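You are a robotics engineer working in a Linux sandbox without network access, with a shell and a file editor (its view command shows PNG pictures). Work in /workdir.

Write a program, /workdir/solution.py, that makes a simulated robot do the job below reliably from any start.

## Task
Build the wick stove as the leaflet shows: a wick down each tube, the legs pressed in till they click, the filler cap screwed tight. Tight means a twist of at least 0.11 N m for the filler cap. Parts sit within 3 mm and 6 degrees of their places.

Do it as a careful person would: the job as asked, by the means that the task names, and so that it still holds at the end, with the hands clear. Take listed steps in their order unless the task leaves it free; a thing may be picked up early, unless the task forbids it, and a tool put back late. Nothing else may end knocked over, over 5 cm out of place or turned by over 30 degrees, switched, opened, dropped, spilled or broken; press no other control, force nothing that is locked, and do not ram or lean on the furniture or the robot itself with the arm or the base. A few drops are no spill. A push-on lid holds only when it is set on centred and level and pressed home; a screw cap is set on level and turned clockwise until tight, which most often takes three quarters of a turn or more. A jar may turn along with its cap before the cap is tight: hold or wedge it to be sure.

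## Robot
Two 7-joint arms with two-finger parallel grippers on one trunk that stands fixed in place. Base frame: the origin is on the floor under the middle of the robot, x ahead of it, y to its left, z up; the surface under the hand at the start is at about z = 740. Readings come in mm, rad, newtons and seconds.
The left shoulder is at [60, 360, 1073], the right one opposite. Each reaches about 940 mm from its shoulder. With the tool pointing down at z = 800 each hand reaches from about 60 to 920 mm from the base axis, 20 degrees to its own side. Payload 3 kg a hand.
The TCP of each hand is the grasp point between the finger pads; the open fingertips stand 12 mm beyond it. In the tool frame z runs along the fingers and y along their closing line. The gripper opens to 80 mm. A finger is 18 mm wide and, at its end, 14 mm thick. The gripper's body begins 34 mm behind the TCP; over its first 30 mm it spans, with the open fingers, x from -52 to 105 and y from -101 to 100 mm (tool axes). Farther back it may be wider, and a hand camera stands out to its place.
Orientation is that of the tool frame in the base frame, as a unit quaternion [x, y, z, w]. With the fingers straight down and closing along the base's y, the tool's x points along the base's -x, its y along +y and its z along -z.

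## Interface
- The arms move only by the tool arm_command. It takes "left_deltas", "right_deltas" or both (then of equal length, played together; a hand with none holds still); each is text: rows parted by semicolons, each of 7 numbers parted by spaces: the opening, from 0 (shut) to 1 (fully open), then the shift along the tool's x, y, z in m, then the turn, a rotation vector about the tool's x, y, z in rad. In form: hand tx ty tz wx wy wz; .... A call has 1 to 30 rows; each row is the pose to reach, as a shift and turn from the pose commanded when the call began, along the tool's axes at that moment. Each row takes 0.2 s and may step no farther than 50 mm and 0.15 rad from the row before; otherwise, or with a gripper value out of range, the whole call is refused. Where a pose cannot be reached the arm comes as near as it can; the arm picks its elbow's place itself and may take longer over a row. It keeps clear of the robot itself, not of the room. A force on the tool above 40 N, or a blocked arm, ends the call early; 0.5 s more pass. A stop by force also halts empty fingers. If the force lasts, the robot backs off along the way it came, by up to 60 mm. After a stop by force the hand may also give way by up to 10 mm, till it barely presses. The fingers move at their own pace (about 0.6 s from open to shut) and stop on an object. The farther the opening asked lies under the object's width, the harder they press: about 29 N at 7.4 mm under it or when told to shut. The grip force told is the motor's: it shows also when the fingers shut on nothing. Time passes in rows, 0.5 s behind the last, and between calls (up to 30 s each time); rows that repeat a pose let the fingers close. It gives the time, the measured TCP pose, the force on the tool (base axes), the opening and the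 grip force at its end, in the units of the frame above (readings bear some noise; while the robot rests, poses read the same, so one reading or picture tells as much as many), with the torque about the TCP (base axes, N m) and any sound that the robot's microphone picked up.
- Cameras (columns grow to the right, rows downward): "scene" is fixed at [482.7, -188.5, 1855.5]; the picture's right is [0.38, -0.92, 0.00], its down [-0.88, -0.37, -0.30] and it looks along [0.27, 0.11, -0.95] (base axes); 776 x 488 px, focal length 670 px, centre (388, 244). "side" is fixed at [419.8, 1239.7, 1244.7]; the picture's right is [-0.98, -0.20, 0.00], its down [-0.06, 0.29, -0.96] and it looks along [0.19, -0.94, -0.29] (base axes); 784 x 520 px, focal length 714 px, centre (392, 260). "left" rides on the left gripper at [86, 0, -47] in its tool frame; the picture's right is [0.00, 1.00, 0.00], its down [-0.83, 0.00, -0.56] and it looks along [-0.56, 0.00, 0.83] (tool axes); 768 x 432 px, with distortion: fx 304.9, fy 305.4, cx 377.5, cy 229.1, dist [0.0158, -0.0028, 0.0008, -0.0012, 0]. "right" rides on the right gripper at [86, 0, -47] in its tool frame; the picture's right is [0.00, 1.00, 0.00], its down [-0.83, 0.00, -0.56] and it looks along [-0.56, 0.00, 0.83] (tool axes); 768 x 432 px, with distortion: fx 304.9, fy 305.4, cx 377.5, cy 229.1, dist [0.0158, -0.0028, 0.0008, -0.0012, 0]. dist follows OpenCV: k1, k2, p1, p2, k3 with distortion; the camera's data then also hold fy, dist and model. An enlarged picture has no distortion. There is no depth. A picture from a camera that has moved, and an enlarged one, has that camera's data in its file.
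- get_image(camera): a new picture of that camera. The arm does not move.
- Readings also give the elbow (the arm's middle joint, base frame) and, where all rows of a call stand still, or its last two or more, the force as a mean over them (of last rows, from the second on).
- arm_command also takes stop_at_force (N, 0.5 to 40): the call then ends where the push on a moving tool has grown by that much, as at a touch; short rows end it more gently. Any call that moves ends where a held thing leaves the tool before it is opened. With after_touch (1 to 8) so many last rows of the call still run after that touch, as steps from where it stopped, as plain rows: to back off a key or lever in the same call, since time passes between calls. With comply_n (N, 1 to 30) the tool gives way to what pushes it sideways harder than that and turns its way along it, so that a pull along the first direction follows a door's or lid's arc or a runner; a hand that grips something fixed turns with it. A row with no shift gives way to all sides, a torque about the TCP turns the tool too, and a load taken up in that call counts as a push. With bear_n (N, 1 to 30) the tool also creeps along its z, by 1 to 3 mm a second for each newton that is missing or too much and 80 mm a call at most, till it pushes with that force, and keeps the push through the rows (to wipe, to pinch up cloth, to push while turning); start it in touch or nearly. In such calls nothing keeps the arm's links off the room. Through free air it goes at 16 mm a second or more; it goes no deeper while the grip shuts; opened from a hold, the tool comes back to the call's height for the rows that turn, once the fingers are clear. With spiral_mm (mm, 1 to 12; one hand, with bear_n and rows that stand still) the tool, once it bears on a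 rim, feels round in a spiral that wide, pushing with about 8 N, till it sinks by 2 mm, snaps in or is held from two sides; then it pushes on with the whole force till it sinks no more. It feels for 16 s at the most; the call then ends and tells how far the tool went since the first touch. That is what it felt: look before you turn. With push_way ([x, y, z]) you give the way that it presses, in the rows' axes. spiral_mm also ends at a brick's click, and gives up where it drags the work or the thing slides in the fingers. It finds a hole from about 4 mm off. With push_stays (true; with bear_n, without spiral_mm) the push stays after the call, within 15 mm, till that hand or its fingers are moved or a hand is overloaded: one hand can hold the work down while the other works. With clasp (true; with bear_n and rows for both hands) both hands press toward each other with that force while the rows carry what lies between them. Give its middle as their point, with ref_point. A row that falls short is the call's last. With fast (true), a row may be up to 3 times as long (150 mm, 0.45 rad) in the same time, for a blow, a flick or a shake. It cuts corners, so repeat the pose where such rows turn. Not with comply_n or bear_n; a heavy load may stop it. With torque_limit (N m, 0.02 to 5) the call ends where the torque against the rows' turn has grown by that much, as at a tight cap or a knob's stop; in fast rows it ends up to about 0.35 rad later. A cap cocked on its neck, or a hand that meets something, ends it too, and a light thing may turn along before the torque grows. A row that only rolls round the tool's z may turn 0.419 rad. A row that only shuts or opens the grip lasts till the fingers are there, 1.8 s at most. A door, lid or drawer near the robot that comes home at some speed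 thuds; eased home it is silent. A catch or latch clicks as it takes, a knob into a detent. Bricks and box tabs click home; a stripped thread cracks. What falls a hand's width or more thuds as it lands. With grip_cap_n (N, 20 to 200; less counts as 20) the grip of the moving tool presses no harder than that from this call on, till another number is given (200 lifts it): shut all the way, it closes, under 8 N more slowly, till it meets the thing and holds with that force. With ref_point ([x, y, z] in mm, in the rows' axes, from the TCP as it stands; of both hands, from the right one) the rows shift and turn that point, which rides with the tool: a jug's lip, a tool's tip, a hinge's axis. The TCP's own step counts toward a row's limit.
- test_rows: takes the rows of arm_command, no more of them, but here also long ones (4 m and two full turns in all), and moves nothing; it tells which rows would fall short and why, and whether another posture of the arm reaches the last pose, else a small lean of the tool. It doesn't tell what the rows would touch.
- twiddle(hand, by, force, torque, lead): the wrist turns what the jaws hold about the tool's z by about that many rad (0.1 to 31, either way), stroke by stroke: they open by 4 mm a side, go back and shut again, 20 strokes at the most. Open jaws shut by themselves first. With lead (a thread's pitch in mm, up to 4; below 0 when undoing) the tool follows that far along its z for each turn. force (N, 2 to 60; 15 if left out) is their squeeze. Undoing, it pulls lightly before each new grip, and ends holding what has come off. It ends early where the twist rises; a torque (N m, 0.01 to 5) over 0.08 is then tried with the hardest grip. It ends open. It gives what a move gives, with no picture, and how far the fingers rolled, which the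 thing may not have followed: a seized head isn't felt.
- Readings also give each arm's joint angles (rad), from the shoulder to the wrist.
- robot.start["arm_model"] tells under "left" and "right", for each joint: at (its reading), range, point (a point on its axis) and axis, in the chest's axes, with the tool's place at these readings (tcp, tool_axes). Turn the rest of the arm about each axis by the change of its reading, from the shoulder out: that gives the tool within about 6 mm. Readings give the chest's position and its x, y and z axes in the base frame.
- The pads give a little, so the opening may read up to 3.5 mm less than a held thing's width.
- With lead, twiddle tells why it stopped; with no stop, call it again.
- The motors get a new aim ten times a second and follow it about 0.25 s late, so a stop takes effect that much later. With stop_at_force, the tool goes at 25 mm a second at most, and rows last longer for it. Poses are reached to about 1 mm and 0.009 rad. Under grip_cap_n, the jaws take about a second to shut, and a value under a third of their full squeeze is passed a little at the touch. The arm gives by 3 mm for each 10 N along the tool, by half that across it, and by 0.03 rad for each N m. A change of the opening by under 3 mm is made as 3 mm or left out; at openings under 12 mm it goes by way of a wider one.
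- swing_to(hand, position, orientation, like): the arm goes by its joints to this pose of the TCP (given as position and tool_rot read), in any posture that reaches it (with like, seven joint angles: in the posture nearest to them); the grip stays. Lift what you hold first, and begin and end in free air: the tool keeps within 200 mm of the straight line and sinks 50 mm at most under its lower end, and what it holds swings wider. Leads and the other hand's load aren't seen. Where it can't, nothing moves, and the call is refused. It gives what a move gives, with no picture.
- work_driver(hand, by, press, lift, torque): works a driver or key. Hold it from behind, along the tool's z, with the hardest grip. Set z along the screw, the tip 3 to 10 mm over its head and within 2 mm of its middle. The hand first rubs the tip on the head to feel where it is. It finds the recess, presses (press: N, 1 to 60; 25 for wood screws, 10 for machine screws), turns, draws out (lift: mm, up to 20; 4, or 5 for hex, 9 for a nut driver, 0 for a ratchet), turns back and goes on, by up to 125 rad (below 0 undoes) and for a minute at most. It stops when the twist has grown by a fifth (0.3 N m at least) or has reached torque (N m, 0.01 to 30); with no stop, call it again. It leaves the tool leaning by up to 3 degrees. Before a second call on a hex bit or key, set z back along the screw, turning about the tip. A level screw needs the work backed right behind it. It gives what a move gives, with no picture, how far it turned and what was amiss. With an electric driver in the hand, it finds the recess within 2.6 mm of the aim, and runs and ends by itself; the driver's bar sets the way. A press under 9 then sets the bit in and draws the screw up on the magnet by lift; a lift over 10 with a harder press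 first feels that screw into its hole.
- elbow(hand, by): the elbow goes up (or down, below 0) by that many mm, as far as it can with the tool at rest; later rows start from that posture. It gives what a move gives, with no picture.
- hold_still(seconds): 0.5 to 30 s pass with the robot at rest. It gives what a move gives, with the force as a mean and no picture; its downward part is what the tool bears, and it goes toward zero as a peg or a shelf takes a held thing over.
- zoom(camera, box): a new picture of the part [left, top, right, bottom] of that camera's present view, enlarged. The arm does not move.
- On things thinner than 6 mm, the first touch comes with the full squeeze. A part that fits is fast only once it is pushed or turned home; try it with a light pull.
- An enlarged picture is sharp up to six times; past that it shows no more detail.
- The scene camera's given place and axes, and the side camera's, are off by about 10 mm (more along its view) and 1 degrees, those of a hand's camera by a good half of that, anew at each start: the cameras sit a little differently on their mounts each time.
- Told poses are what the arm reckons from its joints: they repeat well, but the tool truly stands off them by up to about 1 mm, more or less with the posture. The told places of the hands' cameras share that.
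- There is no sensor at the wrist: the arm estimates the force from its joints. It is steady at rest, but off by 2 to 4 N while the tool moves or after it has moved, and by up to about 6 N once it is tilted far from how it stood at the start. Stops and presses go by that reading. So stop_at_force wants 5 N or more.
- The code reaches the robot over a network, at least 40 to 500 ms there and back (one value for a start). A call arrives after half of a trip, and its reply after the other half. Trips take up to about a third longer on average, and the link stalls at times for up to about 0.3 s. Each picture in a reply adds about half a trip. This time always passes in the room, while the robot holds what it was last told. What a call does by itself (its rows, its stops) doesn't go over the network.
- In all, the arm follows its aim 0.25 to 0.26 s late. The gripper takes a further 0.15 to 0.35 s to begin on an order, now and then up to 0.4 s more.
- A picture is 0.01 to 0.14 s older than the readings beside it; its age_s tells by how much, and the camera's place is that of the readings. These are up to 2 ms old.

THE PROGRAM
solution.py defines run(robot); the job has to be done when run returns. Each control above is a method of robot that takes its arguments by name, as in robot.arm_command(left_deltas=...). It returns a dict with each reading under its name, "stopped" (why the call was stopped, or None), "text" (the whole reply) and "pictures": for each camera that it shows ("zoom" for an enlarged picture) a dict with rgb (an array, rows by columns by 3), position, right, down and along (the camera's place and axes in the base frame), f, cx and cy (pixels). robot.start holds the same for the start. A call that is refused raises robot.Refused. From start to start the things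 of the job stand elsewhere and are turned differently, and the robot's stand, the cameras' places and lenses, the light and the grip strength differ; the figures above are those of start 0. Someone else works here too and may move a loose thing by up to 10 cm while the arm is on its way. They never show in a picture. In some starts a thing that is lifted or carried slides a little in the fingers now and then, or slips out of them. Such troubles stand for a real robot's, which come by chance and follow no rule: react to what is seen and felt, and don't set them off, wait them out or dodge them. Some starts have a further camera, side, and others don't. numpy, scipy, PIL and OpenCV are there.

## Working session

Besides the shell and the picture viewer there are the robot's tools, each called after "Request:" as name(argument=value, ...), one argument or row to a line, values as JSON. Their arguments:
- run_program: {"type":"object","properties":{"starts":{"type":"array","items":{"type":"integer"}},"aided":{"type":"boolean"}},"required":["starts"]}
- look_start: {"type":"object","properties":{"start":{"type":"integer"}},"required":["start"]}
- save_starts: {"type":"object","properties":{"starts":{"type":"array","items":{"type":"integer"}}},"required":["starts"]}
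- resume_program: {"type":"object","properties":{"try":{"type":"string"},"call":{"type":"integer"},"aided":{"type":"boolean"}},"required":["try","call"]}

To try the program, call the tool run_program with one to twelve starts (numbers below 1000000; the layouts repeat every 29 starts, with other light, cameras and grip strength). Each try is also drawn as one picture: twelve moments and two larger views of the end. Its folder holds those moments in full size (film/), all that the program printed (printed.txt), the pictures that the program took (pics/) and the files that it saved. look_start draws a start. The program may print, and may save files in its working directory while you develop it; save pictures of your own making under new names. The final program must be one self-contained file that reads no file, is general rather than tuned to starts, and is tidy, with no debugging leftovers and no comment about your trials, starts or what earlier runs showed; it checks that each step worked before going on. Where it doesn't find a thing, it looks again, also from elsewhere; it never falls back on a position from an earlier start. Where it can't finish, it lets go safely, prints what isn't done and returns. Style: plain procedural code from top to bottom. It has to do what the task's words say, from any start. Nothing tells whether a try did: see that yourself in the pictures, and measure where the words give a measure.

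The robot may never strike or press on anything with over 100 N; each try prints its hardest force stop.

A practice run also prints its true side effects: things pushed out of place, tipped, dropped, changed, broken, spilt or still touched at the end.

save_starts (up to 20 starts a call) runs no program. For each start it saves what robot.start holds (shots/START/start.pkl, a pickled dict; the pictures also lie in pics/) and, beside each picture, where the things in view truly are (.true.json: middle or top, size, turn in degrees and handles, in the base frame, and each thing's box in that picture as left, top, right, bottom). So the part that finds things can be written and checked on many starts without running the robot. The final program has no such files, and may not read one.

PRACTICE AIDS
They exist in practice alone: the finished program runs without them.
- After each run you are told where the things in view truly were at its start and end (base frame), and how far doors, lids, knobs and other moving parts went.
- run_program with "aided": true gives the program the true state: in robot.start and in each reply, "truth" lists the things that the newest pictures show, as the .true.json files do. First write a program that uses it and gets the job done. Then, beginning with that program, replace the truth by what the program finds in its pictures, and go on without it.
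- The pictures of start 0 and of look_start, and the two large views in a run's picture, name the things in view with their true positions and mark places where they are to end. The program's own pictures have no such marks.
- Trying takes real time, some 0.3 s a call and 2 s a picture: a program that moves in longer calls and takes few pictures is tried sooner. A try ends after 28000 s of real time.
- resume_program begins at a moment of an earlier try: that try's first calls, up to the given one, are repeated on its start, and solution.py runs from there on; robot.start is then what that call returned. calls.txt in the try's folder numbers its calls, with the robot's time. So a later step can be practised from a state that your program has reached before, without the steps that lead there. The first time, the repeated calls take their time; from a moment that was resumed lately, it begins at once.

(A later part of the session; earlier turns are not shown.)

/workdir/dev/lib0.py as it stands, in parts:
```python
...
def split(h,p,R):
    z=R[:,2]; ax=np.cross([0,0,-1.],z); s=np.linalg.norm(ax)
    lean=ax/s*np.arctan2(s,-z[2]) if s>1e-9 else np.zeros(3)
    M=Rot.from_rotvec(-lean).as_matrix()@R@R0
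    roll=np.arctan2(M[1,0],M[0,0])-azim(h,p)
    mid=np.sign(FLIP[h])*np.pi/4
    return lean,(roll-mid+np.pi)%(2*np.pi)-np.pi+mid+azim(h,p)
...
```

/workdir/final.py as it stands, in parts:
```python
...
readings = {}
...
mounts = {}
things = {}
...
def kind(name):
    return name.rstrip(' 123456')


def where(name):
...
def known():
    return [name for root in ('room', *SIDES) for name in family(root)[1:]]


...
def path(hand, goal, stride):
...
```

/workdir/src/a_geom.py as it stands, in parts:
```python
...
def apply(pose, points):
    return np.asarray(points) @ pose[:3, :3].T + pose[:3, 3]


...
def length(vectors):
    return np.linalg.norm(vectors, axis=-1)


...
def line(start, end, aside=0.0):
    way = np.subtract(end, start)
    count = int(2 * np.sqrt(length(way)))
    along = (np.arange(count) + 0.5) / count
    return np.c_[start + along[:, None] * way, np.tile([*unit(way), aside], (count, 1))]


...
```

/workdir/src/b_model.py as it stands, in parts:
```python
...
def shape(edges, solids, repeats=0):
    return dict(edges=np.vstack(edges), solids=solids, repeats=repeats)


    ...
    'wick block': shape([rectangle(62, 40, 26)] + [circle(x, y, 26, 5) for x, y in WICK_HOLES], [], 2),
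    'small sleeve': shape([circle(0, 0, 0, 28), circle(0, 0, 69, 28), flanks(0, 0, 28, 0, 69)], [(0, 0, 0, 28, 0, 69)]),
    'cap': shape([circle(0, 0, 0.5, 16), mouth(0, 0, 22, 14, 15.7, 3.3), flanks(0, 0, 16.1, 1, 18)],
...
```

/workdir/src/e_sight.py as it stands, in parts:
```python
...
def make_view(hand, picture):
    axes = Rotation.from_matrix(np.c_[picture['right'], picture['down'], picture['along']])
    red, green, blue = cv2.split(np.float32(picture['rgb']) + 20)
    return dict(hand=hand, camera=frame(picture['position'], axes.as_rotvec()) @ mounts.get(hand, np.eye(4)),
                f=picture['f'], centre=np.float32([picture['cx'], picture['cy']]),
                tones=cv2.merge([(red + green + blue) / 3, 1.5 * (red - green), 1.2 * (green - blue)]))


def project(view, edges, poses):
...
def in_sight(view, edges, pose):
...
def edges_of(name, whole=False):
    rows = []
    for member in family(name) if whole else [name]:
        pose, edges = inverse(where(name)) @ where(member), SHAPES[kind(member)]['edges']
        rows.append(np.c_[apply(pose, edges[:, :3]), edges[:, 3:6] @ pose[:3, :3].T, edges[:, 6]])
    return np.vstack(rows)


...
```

Request:
run_program(
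  starts=[0,2,3,4,5,7,8,9],
  aided=true,
)

```text
start 0: the program ran to its end; ended at 96 s after 34 calls; force stops 0; side effects: stove tank is still touched; picture: runs/014_start0/film.png
truly, at the start (base frame, mm): stove tank middle [806.0, -32.0, 792.0], turned 89.0 degrees; cotton wick middle [576.0, 244.0, 777.0], turned -85.0 degrees; cotton wick middle [616.0, 247.0, 777.0], turned -85.0 degrees; cotton wick middle [580.0, 204.0, 777.0], turned -85.0 degrees; cotton wick middle [619.0, 208.0, 777.0], turned -85.0 degrees; cotton wick middle [583.0, 164.0, 777.0], turned -85.0 degrees; cotton wick middle [623.0, 168.0, 777.0], turned -85.0 degrees; small burner sleeve middle [826.0, 436.0, 776.0], turned 176.0 degrees; large burner sleeve middle [790.0, 237.0, 775.0], turned 21.0 degrees; pan ring middle [828.0, -352.0, 755.0], turned -169.0 degrees; filler cap middle [581.0, 3.0, 751.0], turned 15.0 degrees; stove leg middle [610.0, -65.0, 811.0], turned -97.0 degrees; stove leg middle [605.0, -110.0, 811.0], turned -97.0 degrees; stove leg middle [599.0, -154.0, 811.0], turned -97.0 degrees; wick block middle [599.0, 206.0, 753.0], turned -85.0 degrees; leg block middle [605.0, -110.0, 755.0], turned -97.0 degrees
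truly, at the end (base frame, mm): stove tank middle [821.0, -20.0, 792.0], turned 71.0 degrees; cotton wick middle [576.0, 244.0, 777.0], turned -85.0 degrees; cotton wick middle [616.0, 247.0, 777.0], turned -85.0 degrees; cotton wick middle [580.0, 204.0, 777.0], turned -85.0 degrees; cotton wick middle [619.0, 208.0, 777.0], turned -85.0 degrees; cotton wick middle [583.0, 164.0, 777.0], turned -85.0 degrees; cotton wick middle [623.0, 168.0, 777.0], turned -85.0 degrees; small burner sleeve middle [826.0, 436.0, 776.0], turned 176.0 degrees; large burner sleeve middle [790.0, 237.0, 775.0], turned 21.0 degrees; pan ring middle [828.0, -352.0, 755.0], turned -169.0 degrees; filler cap middle [581.0, 3.0, 751.0], turned 15.0 degrees; stove leg middle [610.0, -65.0, 811.0], turned -97.0 degrees; stove leg middle [605.0, -110.0, 811.0], turned -97.0 degrees; stove leg middle [599.0, -154.0, 811.0], turned -97.0 degrees; leg block middle [605.0, -110.0, 755.0], turned -97.0 degrees; wick block middle [599.0, 206.0, 753.0], turned -85.0 degrees
Traceback (most recent call last):
  File "solution.py", line 897, in run
    try: _run(_Robot(robot))
         ~~~~^^^^^^^^^^^^^^^
  File "solution.py", line 828, in run
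    bring_tank_near(robot)
    ~~~~~~~~~~~~~~~^^^^^^^
  File "solution.py", line 810, in bring_tank_near
    move(robot, hand, spot @ grip, 8)
    ~~~~^^^^^^^^^^^^^^^^^^^^^^^^^^^^^
  File "solution.py", line 271, in move
    raise Trouble(f'the {hand} arm was stopped: {readings["stopped"]}')
<run_path>.Trouble: the right arm was stopped: stopped in row 6 (right hand): the held thing left the tool; the commanded pose is now the measured one

cpu 27 s, 11 views

start 2: the program ran to its end; ended at 442 s after 288 calls; force stops 0; side effects: none; picture: runs/014_start2/film.png
truly, at the start (base frame, mm): stove tank middle [821.0, -12.0, 792.0], turned -98.0 degrees; cotton wick middle [575.0, 209.0, 777.0], turned -93.0 degrees; cotton wick middle [615.0, 207.0, 777.0], turned -93.0 degrees; cotton wick middle [573.0, 169.0, 777.0], turned -93.0 degrees; cotton wick middle [613.0, 167.0, 777.0], turned -93.0 degrees; cotton wick middle [571.0, 129.0, 777.0], turned -93.0 degrees; cotton wick middle [611.0, 127.0, 777.0], turned -93.0 degrees; small burner sleeve middle [700.0, 451.0, 776.0], turned -32.0 degrees; large burner sleeve middle [830.0, 232.0, 775.0], turned -124.0 degrees; pan ring middle [811.0, -387.0, 755.0], turned 147.0 degrees; filler cap middle [591.0, -392.0, 751.0], turned 2.0 degrees; stove leg middle [618.0, -178.0, 811.0], turned -94.0 degrees; stove leg middle [615.0, -223.0, 811.0], turned -94.0 degrees; stove leg middle [613.0, -268.0, 811.0], turned -94.0 degrees; wick block middle [593.0, 168.0, 753.0], turned -93.0 degrees; leg block middle [615.0, -223.0, 755.0], turned -94.0 degrees
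truly, at the end (base frame, mm): stove tank middle [736.0, -40.0, 792.0], turned -104.0 degrees; cotton wick middle [706.0, -13.0, 821.0], turned -123.0 degrees; cotton wick middle [745.0, 0.0, 821.0], turned 176.0 degrees; cotton wick middle [776.0, -28.0, 821.0], turned -121.0 degrees; cotton wick middle [765.0, -69.0, 821.0], turned -103.0 degrees; cotton wick middle [726.0, -80.0, 821.0], turned 107.0 degrees; cotton wick middle [697.0, -52.0, 821.0], turned -44.0 degrees; small burner sleeve middle [736.0, -41.0, 871.0], turned -73.0 degrees; large burner sleeve middle [737.0, -40.0, 870.0], turned -108.0 degrees; pan ring middle [735.0, -42.0, 924.0], turned 136.0 degrees; filler cap middle [647.0, -318.0, 751.0], turned -117.0 degrees; stove leg middle [709.0, 51.0, 856.0], turned -135.0 degrees; stove leg middle [829.0, -62.0, 856.0], turned -103.0 degrees; stove leg middle [671.0, -109.0, 856.0], turned -13.0 degrees; leg block middle [615.0, -223.0, 755.0], turned -94.0 degrees; wick block middle [593.0, 168.0, 753.0], turned -93.0 degrees
the cap slipped out of the right hand
[([647.0, -318.0, 751.0], 180)]
cpu 43 s, 98 views

start 3: the program ran to its end; ended at 603 s after 352 calls; force stops 0; side effects: none; picture: runs/014_start3/film.png
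truly, at the start (base frame, mm): stove tank middle [797.0, 23.0, 792.0], turned -86.0 degrees; cotton wick middle [610.0, 293.0, 777.0], turned -95.0 degrees; cotton wick middle [650.0, 289.0, 777.0], turned -95.0 degrees; cotton wick middle [607.0, 253.0, 777.0], turned -95.0 degrees; cotton wick middle [646.0, 249.0, 777.0], turned -95.0 degrees; cotton wick middle [603.0, 213.0, 777.0], turned -95.0 degrees; cotton wick middle [643.0, 209.0, 777.0], turned -95.0 degrees; small burner sleeve middle [714.0, 389.0, 776.0], turned 152.0 degrees; large burner sleeve middle [882.0, 277.0, 775.0], turned 16.0 degrees; pan ring middle [789.0, -265.0, 755.0], turned 166.0 degrees; filler cap middle [603.0, 96.0, 751.0], turned 116.0 degrees; stove leg middle [603.0, -110.0, 811.0], turned -92.0 degrees; stove leg middle [601.0, -155.0, 811.0], turned -92.0 degrees; stove leg middle [599.0, -200.0, 811.0], turned -92.0 degrees; wick block middle [627.0, 251.0, 753.0], turned -95.0 degrees; leg block middle [601.0, -155.0, 755.0], turned -92.0 degrees
truly, at the end (base frame, mm): stove tank middle [748.0, -10.0, 792.0], turned -116.0 degrees; cotton wick middle [725.0, 24.0, 821.0], turned -95.0 degrees; cotton wick middle [766.0, 27.0, 821.0], turned -37.0 degrees; cotton wick middle [789.0, -7.0, 822.0], turned -137.0 degrees; cotton wick middle [771.0, -44.0, 821.0], turned 171.0 degrees; cotton wick middle [730.0, -47.0, 821.0], turned 109.0 degrees; cotton wick middle [707.0, -13.0, 822.0], turned -136.0 degrees; small burner sleeve middle [748.0, -10.0, 871.0], turned 125.0 degrees; large burner sleeve middle [748.0, -9.0, 870.0], turned 5.0 degrees; pan ring middle [940.0, -138.0, 755.0], turned -51.0 degrees; filler cap middle [661.0, 32.0, 823.0], turned -176.0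 degrees; stove leg middle [741.0, 85.0, 856.0], turned -87.0 degrees; stove leg middle [833.0, -52.0, 856.0], turned -105.0 degrees; stove leg middle [669.0, -63.0, 856.0], turned 5.0 degrees; wick block middle [627.0, 251.0, 753.0], turned -95.0 degrees; leg block middle [601.0, -155.0, 755.0], turned -92.0 degrees
the large sleeve did not go in
[([750.0, -12.0, 870.0], 0)]
ring over [-3.0, 0.3, -0.1] 0
not found: tank
[([940.0, -138.0, 755.0], 180)]
cpu 57 s, 108 views

start 4: the program ran to its end; ended at 535 s after 341 calls; force stops 0; side effects: none; picture: runs/014_start4/film.png
truly, at the start (base frame, mm): stove tank middle [795.0, -43.0, 792.0], turned -18.0 degrees; cotton wick middle [632.0, 245.0, 777.0], turned -63.0 degrees; cotton wick middle [668.0, 264.0, 777.0], turned -63.0 degrees; cotton wick middle [651.0, 210.0, 777.0], turned -63.0 degrees; cotton wick middle [686.0, 228.0, 777.0], turned -63.0 degrees; cotton wick middle [669.0, 174.0, 777.0], turned -63.0 degrees; cotton wick middle [705.0, 193.0, 777.0], turned -63.0 degrees; small burner sleeve middle [771.0, 405.0, 776.0], turned 21.0 degrees; large burner sleeve middle [910.0, 224.0, 775.0], turned -103.0 degrees; pan ring middle [817.0, -448.0, 755.0], turned 3.0 degrees; filler cap middle [576.0, 36.0, 751.0], turned 41.0 degrees; stove leg middle [648.0, -281.0, 811.0], turned -113.0 degrees; stove leg middle [630.0, -322.0, 811.0], turned -113.0 degrees; stove leg middle [612.0, -364.0, 811.0], turned -113.0 degrees; wick block middle [668.0, 219.0, 753.0], turned -63.0 degrees; leg block middle [630.0, -322.0, 755.0], turned -113.0 degrees
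truly, at the end (base frame, mm): stove tank middle [703.0, -93.0, 792.0], turned -64.0 degrees; cotton wick middle [680.0, -127.0, 821.0], turned -75.0 degrees; cotton wick middle [721.0, -130.0, 821.0], turned -88.0 degrees; cotton wick middle [744.0, -95.0, 821.0], turned -60.0 degrees; cotton wick middle [726.0, -58.0, 821.0], turned 17.0 degrees; cotton wick middle [685.0, -56.0, 821.0], turned -87.0 degrees; cotton wick middle [663.0, -90.0, 821.0], turned -52.0 degrees; small burner sleeve middle [703.0, -93.0, 871.0], turned -17.0 degrees; large burner sleeve middle [704.0, -94.0, 870.0], turned -119.0 degrees; pan ring middle [702.0, -91.0, 924.0], turned 57.0 degrees; filler cap middle [616.0, -135.0, 823.0], turned 133.0 degrees; stove leg middle [624.0, -40.0, 856.0], turned -125.0 degrees; stove leg middle [789.0, -51.0, 856.0], turned -103.0 degrees; stove leg middle [697.0, -187.0, 856.0], turned -113.0 degrees; leg block middle [630.0, -322.0, 755.0], turned -113.0 degrees; wick block middle [669.0, 219.0, 753.0], turned -63.0 degrees
large sleeve gripped [2.8, -0.4, -0.0] 0
ring over [-2.1, 1.4, -0.2] 0
cpu 49 s, 106 views

start 5: the program ran to its end; ended at 538 s after 325 calls; force stops 0; side effects: none; picture: runs/014_start5/film.png
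truly, at the start (base frame, mm): stove tank middle [823.0, 47.0, 792.0], turned -91.0 degrees; cotton wick middle [597.0, 332.0, 777.0], turned -104.0 degrees; cotton wick middle [635.0, 322.0, 777.0], turned -104.0 degrees; cotton wick middle [587.0, 293.0, 777.0], turned -104.0 degrees; cotton wick middle [625.0, 283.0, 777.0], turned -104.0 degrees; cotton wick middle [577.0, 255.0, 777.0], turned -104.0 degrees; cotton wick middle [615.0, 245.0, 777.0], turned -104.0 degrees; small burner sleeve middle [633.0, 408.0, 776.0], turned 98.0 degrees; large burner sleeve middle [908.0, 258.0, 775.0], turned -69.0 degrees; pan ring middle [794.0, -297.0, 755.0], turned 6.0 degrees; filler cap middle [615.0, 95.0, 751.0], turned 129.0 degrees; stove leg middle [620.0, -60.0, 811.0], turned -87.0 degrees; stove leg middle [622.0, -105.0, 811.0], turned -87.0 degrees; stove leg middle [625.0, -150.0, 811.0], turned -87.0 degrees; leg block middle [622.0, -105.0, 755.0], turned -87.0 degrees; wick block middle [606.0, 288.0, 753.0], turned -104.0 degrees
truly, at the end (base frame, mm): stove tank middle [784.0, -4.0, 792.0], turned -120.0 degrees; cotton wick middle [763.0, 31.0, 821.0], turned -134.0 degrees; cotton wick middle [805.0, 32.0, 821.0], turned -63.0 degrees; cotton wick middle [825.0, -4.0, 821.0], turned -141.0 degrees; cotton wick middle [804.0, -39.0, 821.0], turned -177.0 degrees; cotton wick middle [764.0, -40.0, 821.0], turned -166.0 degrees; cotton wick middle [743.0, -4.0, 821.0], turned -133.0 degrees; small burner sleeve middle [783.0, -4.0, 871.0], turned 66.0 degrees; large burner sleeve middle [785.0, -4.0, 870.0], turned -88.0 degrees; pan ring middle [791.0, -295.0, 755.0], turned 6.0 degrees; filler cap middle [700.0, 44.0, 823.0], turned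 -140.0 degrees; stove leg middle [702.0, -52.0, 856.0], turned -34.0 degrees; stove leg middle [866.0, -51.0, 856.0], turned -99.0 degrees; stove leg middle [783.0, 91.0, 856.0], turned -119.0 degrees; wick block middle [606.0, 289.0, 753.0], turned -104.0 degrees; leg block middle [622.0, -105.0, 755.0], turned -87.0 degrees
leg 1 over [0.8, 0.2, -23.4] 0
leg 1 close [0.5, 0.3, -23.3] 0
the leg 1 did not go in
[([702.0, -52.0, 856.0], 0), ([622.0, -105.0, 811.0], 0), ([625.0, -150.0, 811.0], 0)]
the ring slipped out of the right hand
[([791.0, -295.0, 755.0], 0)]
cpu 37 s, 96 views

start 7: the program ran to its end; ended at 775 s after 433 calls; force stops 0; side effects: none; picture: runs/014_start7/film.png
truly, at the start (base frame, mm): stove tank middle [824.0, 74.0, 792.0], turned -97.0 degrees; cotton wick middle [646.0, 381.0, 777.0], turned -95.0 degrees; cotton wick middle [686.0, 378.0, 777.0], turned -95.0 degrees; cotton wick middle [642.0, 341.0, 777.0], turned -95.0 degrees; cotton wick middle [682.0, 338.0, 777.0], turned -95.0 degrees; cotton wick middle [639.0, 301.0, 777.0], turned -95.0 degrees; cotton wick middle [679.0, 298.0, 777.0], turned -95.0 degrees; small burner sleeve middle [766.0, 355.0, 776.0], turned 164.0 degrees; large burner sleeve middle [911.0, 340.0, 775.0], turned -120.0 degrees; pan ring middle [815.0, -239.0, 755.0], turned 64.0 degrees; filler cap middle [621.0, 138.0, 751.0], turned 159.0 degrees; stove leg middle [617.0, -16.0, 811.0], turned -91.0 degrees; stove leg middle [616.0, -61.0, 811.0], turned -91.0 degrees; stove leg middle [615.0, -106.0, 811.0], turned -91.0 degrees; wick block middle [662.0, 339.0, 753.0], turned -95.0 degrees; leg block middle [616.0, -61.0, 755.0], turned -91.0 degrees
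truly, at the end (base frame, mm): stove tank middle [781.0, -3.0, 792.0], turned -119.0 degrees; cotton wick middle [760.0, 31.0, 821.0], turned -129.0 degrees; cotton wick middle [801.0, 32.0, 821.0], turned -58.0 degrees; cotton wick middle [822.0, -3.0, 822.0], turned -138.0 degrees; cotton wick middle [802.0, -38.0, 821.0], turned -179.0 degrees; cotton wick middle [761.0, -40.0, 821.0], turned -171.0 degrees; cotton wick middle [739.0, -4.0, 821.0], turned -138.0 degrees; small burner sleeve middle [782.0, -4.0, 871.0], turned 135.0 degrees; large burner sleeve middle [603.0, -293.0, 791.0], turned -142.0 degrees; pan ring middle [652.0, -203.0, 762.0], turned 107.0 degrees; filler cap middle [696.0, 44.0, 828.0], turned 7.0 degrees; stove leg middle [779.0, 92.0, 856.0], turned -77.0 degrees; stove leg middle [864.0, -50.0, 856.0], turned -90.0 degrees; stove leg middle [534.0, -255.0, 745.0], turned 103.0 degrees; wick block middle [662.0, 339.0, 753.0], turned -95.0 degrees; leg block middle [616.0, -61.0, 755.0], turned -92.0 degrees
the cap did not go in
[([696.0, 43.0, 828.0], 0)]
the large sleeve did not go in
[([781.0, -3.0, 870.0], 0)]
the tank does not stay put
[([617.0, -16.0, 811.0], 0), ([616.0, -61.0, 811.0], 0), ([534.0, -255.0, 745.0], 90)]
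ring over [-2.6, 0.7, -0.0] 0
ring over [-2.5, -0.9, -1.1] 1
ring over [-2.6, 0.8, -1.0] 0
not found: tank
[([652.0, -203.0, 762.0], 174)]
cpu 127 s, 162 views

start 8: the program ran to its end; ended at 605 s after 350 calls; force stops 0; side effects: none; picture: runs/014_start8/film.png
truly, at the start (base frame, mm): stove tank middle [796.0, 69.0, 792.0], turned -98.0 degrees; cotton wick middle [698.0, 342.0, 777.0], turned -94.0 degrees; cotton wick middle [737.0, 339.0, 777.0], turned -94.0 degrees; cotton wick middle [695.0, 302.0, 777.0], turned -94.0 degrees; cotton wick middle [735.0, 299.0, 777.0], turned -94.0 degrees; cotton wick middle [692.0, 262.0, 777.0], turned -94.0 degrees; cotton wick middle [732.0, 260.0, 777.0], turned -94.0 degrees; small burner sleeve middle [703.0, 449.0, 776.0], turned 174.0 degrees; large burner sleeve middle [942.0, 330.0, 775.0], turned 179.0 degrees; pan ring middle [827.0, -246.0, 755.0], turned -55.0 degrees; filler cap middle [592.0, 357.0, 751.0], turned -98.0 degrees; stove leg middle [611.0, -186.0, 811.0], turned -92.0 degrees; stove leg middle [609.0, -231.0, 811.0], turned -92.0 degrees; stove leg middle [608.0, -276.0, 811.0], turned -92.0 degrees; leg block middle [609.0, -231.0, 755.0], turned -92.0 degrees; wick block middle [715.0, 301.0, 753.0], turned -94.0 degrees
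truly, at the end (base frame, mm): stove tank middle [711.0, 16.0, 792.0], turned -107.0 degrees; cotton wick middle [684.0, 46.0, 821.0], turned -117.0 degrees; cotton wick middle [723.0, 56.0, 821.0], turned -38.0 degrees; cotton wick middle [751.0, 26.0, 821.0], turned -125.0 degrees; cotton wick middle [740.0, -13.0, 821.0], turned -174.0 degrees; cotton wick middle [700.0, -23.0, 821.0], turned 116.0 degrees; cotton wick middle [671.0, 7.0, 821.0], turned -117.0 degrees; small burner sleeve middle [711.0, 17.0, 871.0], turned 138.0 degrees; large burner sleeve middle [712.0, 15.0, 870.0], turned 162.0 degrees; pan ring middle [711.0, 19.0, 924.0], turned 13.0 degrees; filler cap middle [619.0, 45.0, 823.0], turned -10.0 degrees; stove leg middle [690.0, 109.0, 856.0], turned -87.0 degrees; stove leg middle [802.0, -11.0, 856.0], turned -107.0 degrees; stove leg middle [642.0, -48.0, 856.0], turned 4.0 degrees; leg block middle [609.0, -232.0, 755.0], turned -92.0 degrees; wick block middle [714.0, 301.0, 753.0], turned -94.0 degrees
ring over [-0.7, 3.2, -0.2] 0
ring close [-1.2, 2.8, 0.1] 0
cpu 46 s, 110 views

start 9: the program ran to its end; ended at 526 s after 342 calls; force stops 0; side effects: none; picture: runs/014_start9/film.png
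truly, at the start (base frame, mm): stove tank middle [805.0, 71.0, 792.0], turned -80.0 degrees; cotton wick middle [677.0, 335.0, 777.0], turned -91.0 degrees; cotton wick middle [716.0, 334.0, 777.0], turned -91.0 degrees; cotton wick middle [676.0, 295.0, 777.0], turned -91.0 degrees; cotton wick middle [716.0, 294.0, 777.0], turned -91.0 degrees; cotton wick middle [675.0, 255.0, 777.0], turned -91.0 degrees; cotton wick middle [715.0, 254.0, 777.0], turned -91.0 degrees; small burner sleeve middle [624.0, 428.0, 776.0], turned -8.0 degrees; large burner sleeve middle [924.0, 309.0, 775.0], turned -12.0 degrees; pan ring middle [847.0, -273.0, 755.0], turned 75.0 degrees; filler cap middle [734.0, -108.0, 751.0], turned 102.0 degrees; stove leg middle [608.0, -163.0, 811.0], turned -106.0 degrees; stove leg middle [596.0, -206.0, 811.0], turned -106.0 degrees; stove leg middle [584.0, -249.0, 811.0], turned -106.0 degrees; leg block middle [596.0, -206.0, 755.0], turned -106.0 degrees; wick block middle [696.0, 294.0, 753.0], turned -91.0 degrees
truly, at the end (base frame, mm): stove tank middle [693.0, 55.0, 792.0], turned -122.0 degrees; cotton wick middle [674.0, 92.0, 821.0], turned -92.0 degrees; cotton wick middle [715.0, 90.0, 821.0], turned -32.0 degrees; cotton wick middle [734.0, 54.0, 821.0], turned -141.0 degrees; cotton wick middle [713.0, 19.0, 821.0], turned 179.0 degrees; cotton wick middle [672.0, 20.0, 821.0], turned -92.0 degrees; cotton wick middle [652.0, 56.0, 821.0], turned -122.0 degrees; small burner sleeve middle [694.0, 55.0, 871.0], turned -40.0 degrees; large burner sleeve middle [693.0, 56.0, 870.0], turned -26.0 degrees; pan ring middle [691.0, 55.0, 924.0], turned 118.0 degrees; filler cap middle [611.0, 106.0, 823.0], turned 174.0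 degrees; stove leg middle [696.0, 150.0, 856.0], turned -91.0 degrees; stove leg middle [774.0, 5.0, 856.0], turned -101.0 degrees; stove leg middle [609.0, 10.0, 856.0], turned -91.0 degrees; wick block middle [696.0, 294.0, 753.0], turned -91.0 degrees; leg block middle [596.0, -206.0, 755.0], turned -106.0 degrees
large sleeve gripped [2.2, -1.3, 0.0] 0
the large sleeve did not go in
[([692.0, 56.0, 870.0], 0)]
cpu 42 s, 103 views
```

```bash
cd /workdir && cat > tools/tr.sh <<'E'
# usage: tr.sh run from to
awk -v a=$2 -v b=$3 '$1>=a && $1<=b' runs/$1/trace.txt | sed -e 's/stopped in row [0-9]* ([a-z]* hand): //; s/; the commanded pose now lies on the row.s line, as far along as the tool got//; s/; the commanded pose is now the measured one//; s/the force on the tool changed by as much as was asked/force/; s/q \[[^]]*\]//; s/<module>\///; s/fit_part\///; s/Mz [-0-9.]* //; s/, /,/g; s/  */ /g' | cut -c1-${4:-170}
E
chmod +x tools/tr.sh; tools/tr.sh 014_start0 28 34; echo; n=$(grep -m1 'left the tool' runs/014_start2/trace.txt | awk '{print $1}'); tools/tr.sh 014_start2 $((n-5)) $n; echo;  n=$(grep -m1 'left the tool' runs/014_start5/trace.txt | awk '{print $1}'); tools/tr.sh 014_start5 $((n-4)) $n; echo; n=$(grep -m1 'leg 1 gripped' runs/014_start5/trace.txt | awk '{print $1}'); tools/tr.sh 014_start5 $((n-1)) $((n+9))
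```

```text
 28 82.2 search ring 1.0 at [828.2,-348.4,740.0] true-est [-0.2,-3.6,-0.5] tilt 0
 29 82.2 bring_tank_near/travel/move r [805.9,-30.7,914.0] F [-1.6,-1.2,2.0] w 64.1 g 0.1 
 30 87.1 bring_tank_near/travel/move r [807.3,-30.9,885.8] F [-1.9,-0.4,1.2] w 64.1 g 0.0 
 31 88.1 settle tank [0.92,661.0] at [806.6,-31.7,740.0] true-est [-0.6,-0.3,0.0] tilt 0
 32 88.1 bring_tank_near/feel r [806.2,-31.5,850.8] F [-0.8,0.1,2.2] w 64.1 g 0.1 
 33 91.6 bring_tank_near/set_jaws r [806.3,-31.5,850.9] F [-0.9,0.3,2.3] w 47.5 g 29.1 
 34 93.5 bring_tank_near/move r [800.8,-26.2,857.4] F [-1.0,-0.7,5.1] w 0.0 g 20.2 STOP the held thing left the tool

 38 102.1 pick/feel r [590.5,-392.5,759.1] F [0.9,-1.2,0.9] w 46.0 g 0.1 
 39 104.8 pick/set_jaws r [590.5,-392.6,758.8] F [0.1,-0.3,0.8] w 30.9 g 32.9 
 40 106.2 study cap gripped at [590.2,-392.6,740.0] true-est [0.8,0.6,0.0] tilt 0
 41 106.2 pick/move r [589.8,-392.4,788.7] F [-0.6,-2.2,-0.4] w 30.9 g 32.9 
 42 107.8 travel/rise/move r [589.7,-392.8,913.3] F [-0.6,-1.0,-0.2] w 30.9 g 32.4 
 43 110.0 set_in/travel/move r [601.6,-310.8,913.5] F [1.1,-0.8,0.2] w 0.0 g 25.3 STOP the held thing left the tool heard: thud

318 525.3 pick/feel r [742.9,-276.0,765.5] F [-0.2,0.2,-1.2] w 22.1 g 0.1 
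319 528.2 pick/set_jaws r [742.8,-275.8,765.5] F [-0.7,-0.5,-0.8] w 5.1 g 26.2 
320 529.7 study ring gripped at [794.5,-298.9,740.0] true-est [-0.5,1.9,0.5] tilt 0
321 529.7 pick/move r [743.2,-275.9,795.4] F [1.3,0.1,-5.1] w 5.1 g 25.3 
322 531.5 travel/rise/move r [741.9,-275.9,953.2] F [-0.5,1.2,-0.7] w 0.0 g 20.3 STOP the held thing left the tool heard: thud

255 436.0 pick/set_jaws l [618.9,-59.8,852.1] F [0.5,-1.7,0.4] w 10.9 g 25.9 
256 437.5 study leg 1 gripped at [619.3,-60.0,746.0] true-est [0.7,0.0,-0.5] tilt 0
257 437.5 pick/move l [619.2,-59.5,881.6] F [1.0,-1.8,-3.1] w 9.9 g 26.0 
258 439.2 travel/rise/move l [619.4,-60.2,1026.5] F [0.1,-0.6,-2.2] w 9.9 g 26.5 
259 441.6 set_in/travel/move l [700.2,-51.6,1025.4] F [-1.9,0.3,-1.0] w 9.9 g 26.2 
260 443.7 set_in/travel/move l [700.7,-52.3,947.0] F [-1.0,0.2,-0.1] w 9.9 g 25.9 
261 445.0 study leg 1 over at [701.4,-52.2,840.9] true-est [0.8,0.2,-23.4] tilt 0
262 445.0 settle tank [0.9,243.0] at [783.3,-4.1,740.0] true-est [0.7,0.1,-0.0] tilt 0
263 445.0 set_in/move l [701.1,-51.5,921.9] F [-1.1,1.3,1.3] w 9.9 g 25.8 
264 447.2 study leg 1 close at [701.4,-51.1,815.8] true-est [0.5,0.3,-23.3] tilt 0
265 447.2 lower/feel l [700.9,-52.1,919.2] F [-0.3,1.9,-1.8] w 9.9 g 26.1 STOP force heard: snap
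```

```bash
cd /workdir && f(){ n=$(grep -m1 "$2" runs/$1/trace.txt | awk '{print $1}'); tools/tr.sh $1 $((n-$3)) $((n+$4)); echo; }; f 014_start7 'cap close' 2 1; f 014_start7 'large sleeve close' 2 1;  f 014_start9 'large sleeve gripped' 5 9; f 014_start3 'large sleeve close' 2 1; f 014_start3 'ring gripped' 3 9
```

```text
 54 135.4 settle tank [0.85,392.0] at [780.8,-4.3,740.0] true-est [-0.8,0.3,-0.0] tilt 0
 55 135.4 set_in/move l [695.3,42.5,851.3] F [0.7,-1.5,-1.3] w 30.8 g 43.0 
 56 137.8 study cap close at [695.2,42.9,832.6] true-est [-0.2,0.1,0.4] tilt 0
 57 137.8 lower/feel l [696.2,42.7,840.0] F [1.1,-1.1,0.8] w 30.8 g 42.6 STOP force

206 362.2 settle tank [0.91,354.0] at [780.6,-5.0,740.0] true-est [0.4,1.0,-0.0] tilt 0
207 362.2 set_in/move l [753.8,-52.7,924.2] F [-0.3,-0.5,-0.4] w 2.8 g 43.2 
208 364.6 study large sleeve close at [780.4,-4.7,859.0] true-est [0.6,-1.3,-1.0] tilt 1
209 364.6 lower/feel l [753.2,-52.0,905.8] F [0.0,0.5,-0.6] w 2.8 g 43.1 STOP force

238 387.4 settle large sleeve [0.88,154.0] at [923.6,309.8,740.0] true-est [0.4,-0.8,-0.0] tilt 0
239 387.4 pick/move l [904.9,257.4,832.1] F [0.3,-1.0,0.1] w 15.5 g 0.2 
240 389.9 settle large sleeve [0.89,123.0] at [923.8,309.3,740.0] true-est [0.2,-0.3,0.0] tilt 0
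241 389.9 pick/feel l [905.0,257.4,804.4] F [0.5,-0.2,0.1] w 15.5 g 0.1 
242 392.7 pick/set_jaws l [905.0,257.3,804.6] F [0.3,-0.4,0.3] w 3.0 g 40.2 
243 393.9 study large sleeve gripped at [923.8,309.3,740.0] true-est [2.2,-1.3,0.0] tilt 0
244 393.9 pick/move l [904.6,257.6,834.3] F [0.4,-0.5,-2.3] w 3.0 g 39.8 
245 395.4 travel/rise/move l [903.5,257.2,985.5] F [-0.1,0.4,-1.4] w 3.0 g 40.5 
246 397.6 set_in/travel/move l [662.8,9.0,983.0] F [0.8,-0.6,-2.0] w 3.0 g 40.1 
247 401.0 set_in/travel/move l [664.3,7.7,948.9] F [-0.6,-1.2,-1.0] w 3.0 g 39.9 
248 401.9 study large sleeve over at [693.9,54.5,884.4] true-est [1.2,-1.5,-1.4] tilt 1
249 401.9 settle tank [0.94,277.0] at [692.4,55.3,740.0] true-est [0.6,-0.3,-0.0] tilt 0
250 401.9 set_in/move l [663.4,9.8,923.5] F [0.0,-0.9,-0.6] w 3.0 g 40.1 
251 403.7 study large sleeve close at [691.9,56.9,858.8] true-est [0.9,-1.9,-0.8] tilt 2
252 403.7 lower/feel l [662.6,8.8,906.0] F [-0.7,-1.0,0.6] w 3.0 g 40.4 STOP force

242 430.6 settle tank [0.93,321.0] at [750.3,-11.2,740.0] true-est [-0.3,0.2,0.0] tilt 0
243 430.6 set_in/move l [725.0,-60.6,922.9] F [-0.1,-0.8,0.1] w 2.7 g 29.6 
244 432.8 study large sleeve close at [749.1,-10.5,859.3] true-est [-0.3,-1.3,-0.3] tilt 1
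245 432.8 lower/feel l [726.1,-60.6,903.6] F [0.8,0.2,-1.0] w 2.7 g 29.9 STOP force

318 535.9 settle ring [0.64,171.0] at [789.8,-263.5,740.0] true-est [-0.8,-1.5,-0.5] tilt 0
319 535.9 pick/feel r [736.0,-279.1,765.7] F [-0.1,-0.7,-1.5] w 21.9 g 0.1 
320 538.8 pick/set_jaws r [735.9,-279.3,765.7] F [-0.4,-0.8,-1.5] w 4.9 g 30.1 
321 540.3 study ring gripped at [789.8,-263.5,740.0] true-est [-0.8,-1.5,0.5] tilt 0
322 540.3 pick/move r [735.8,-279.1,796.0] F [0.3,-0.3,-3.0] w 4.9 g 29.5 
323 542.1 travel/rise/move r [735.0,-278.9,952.1] F [0.5,-0.1,-2.2] w 4.9 g 29.7 
324 544.5 set_in/travel/move r [699.2,12.9,976.0] F [0.2,-0.6,-1.7] w 4.9 g 30.1 
325 547.0 study ring over at [750.1,-11.3,950.6] true-est [-3.0,0.3,-0.1] tilt 0
326 547.0 settle tank [0.21,314.0] at [750.1,-12.3,740.0] true-est [-0.1,1.3,-0.0] tilt 0
327 547.0 search tank 0.0 lost
328 547.0 park/travel/move r [598.3,-379.1,1062.2] F [0.8,-0.4,-3.4] w 4.9 g 29.9 
329 552.6 find/travel/move l [619.9,229.8,1090.3] F [0.0,-0.9,0.2] w 79.9 g 0.0 
330 554.5 search tank 0.0 lost
```

```bash
cd /workdir && cat > tools/off.py <<'E'
"""offline access to logged views:  exec(open('tools/off.py').read())"""
import sys,glob,json,pickle,os,copy,time
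exec(''.join(open(f).read() for f in sorted(glob.glob('/workdir/src/[a-y]_*.py'))))
np.set_printoptions(precision=2,suppress=True,linewidth=200)
TN={'tank':'stove tank','ring':'pan ring','large sleeve':'large burner sleeve','small sleeve':'small burner sleeve','cap':'filler cap','leg block':'leg block','wick block':'wick block','wick':'cotton wick','leg':'stove leg'}
HH={'tank':52,'ring':15.5,'large sleeve':35,'small sleeve':36,'cap':11,'leg block':15,'wick block':13,'wick':31.5,'leg':65.5}
def logged(run):
    V=pickle.load(open('/workdir/runs/%s/views.pkl'%run,'rb')); fs=sorted(glob.glob('/workdir/runs/%s/pics/*_zoom.png'%run),key=lambda f:int(os.path.basename(f).split('_')[0]))
    for v,f in zip(V,fs[len(fs)-len(V):] if len(fs)>=len(V) else fs): v['file']=f; v['run']=run
    return [v for v in V if 'file' in v]
def load(L):
    things.clear(); things.update(copy.deepcopy(L['things'])); mounts.clear(); mounts.update(L['mounts']); readings.update(L['readings'])
    c=json.load(open(L['file'][:-4]+'.json')); c['rgb']=cv2.imread(L['file'])[:,:,::-1].copy(); v=make_view(L['hand'],c); v['rgb']=c['rgb']; return v
def true(L,name):
    c=apply(where(name),[0,0,HH[kind(name)]]); T=[t for t in L['truth'] or [] if t['name']==TN[kind(name)]]
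    if not T: return None,None
    t=min(T,key=lambda t:length(t['centre']-c)); return t,t['centre']-c
def overlay(v,names,img=None,col=(255,0,255),gamma=.8,label=None):
    if img is None: img=(255*(v['rgb']/255.)**gamma).astype(np.uint8)
    for name in names:
        if name not in known(): continue
        px,n,_=project(v,in_sight(v,edges_of(name),where(name)),where(name))
        for p,m in zip(px,n):
            t=np.array([m[1],-m[0]])*2
            cv2.line(img,tuple(np.round((p-t)*16).astype(int).tolist()),tuple(np.round((p+t)*16).astype(int).tolist()),col,1,cv2.LINE_AA,4)
    if label: cv2.putText(img,label,(5,22),0,.7,(0,255,255),2)
    return img
def sheet(ims,cols,out='/workdir/tmp/a.png',scale=1):
    ims=[cv2.resize(i,None,fx=scale,fy=scale,interpolation=cv2.INTER_AREA) for i in ims]
    h=max(i.shape[0] for i in ims);w=max(i.shape[1] for i in ims)
    M=np.zeros(((len(ims)+cols-1)//cols*h,cols*w,3),np.uint8)
    for k,i in enumerate(ims): M[k//cols*h:k//cols*h+i.shape[0],k%cols*w:k%cols*w+i.shape[1]]=i
    cv2.imwrite(out,M[:,:,::-1])
def tagged(run,name,tag,d=0):
    V=logged(run); return V[[i for i,v in enumerate(V) if v['tag']==(name,tag)][0]+d]
E
python - <<'E'
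exec(open('tools/off.py').read())
ims=[]
print(len(logged('014_start3')))
for run,name,tag,d in [('014_start3','ring','gripped',-1),('014_start3','ring','over',0),('014_start9','large sleeve','gripped',-1),('014_start9','large sleeve','over',0),('014_start7','cap','over',1),('014_start5','leg 1','over',1),('014_start9','small sleeve','over',1),('014_start9','wick 5','over',1)]:
    L=tagged(run,name,tag,d); v=load(L); ims.append(overlay(v,['tank'],overlay(v,[name]),(0,255,255)))
sheet(ims,2)
E
```

```text
108
```

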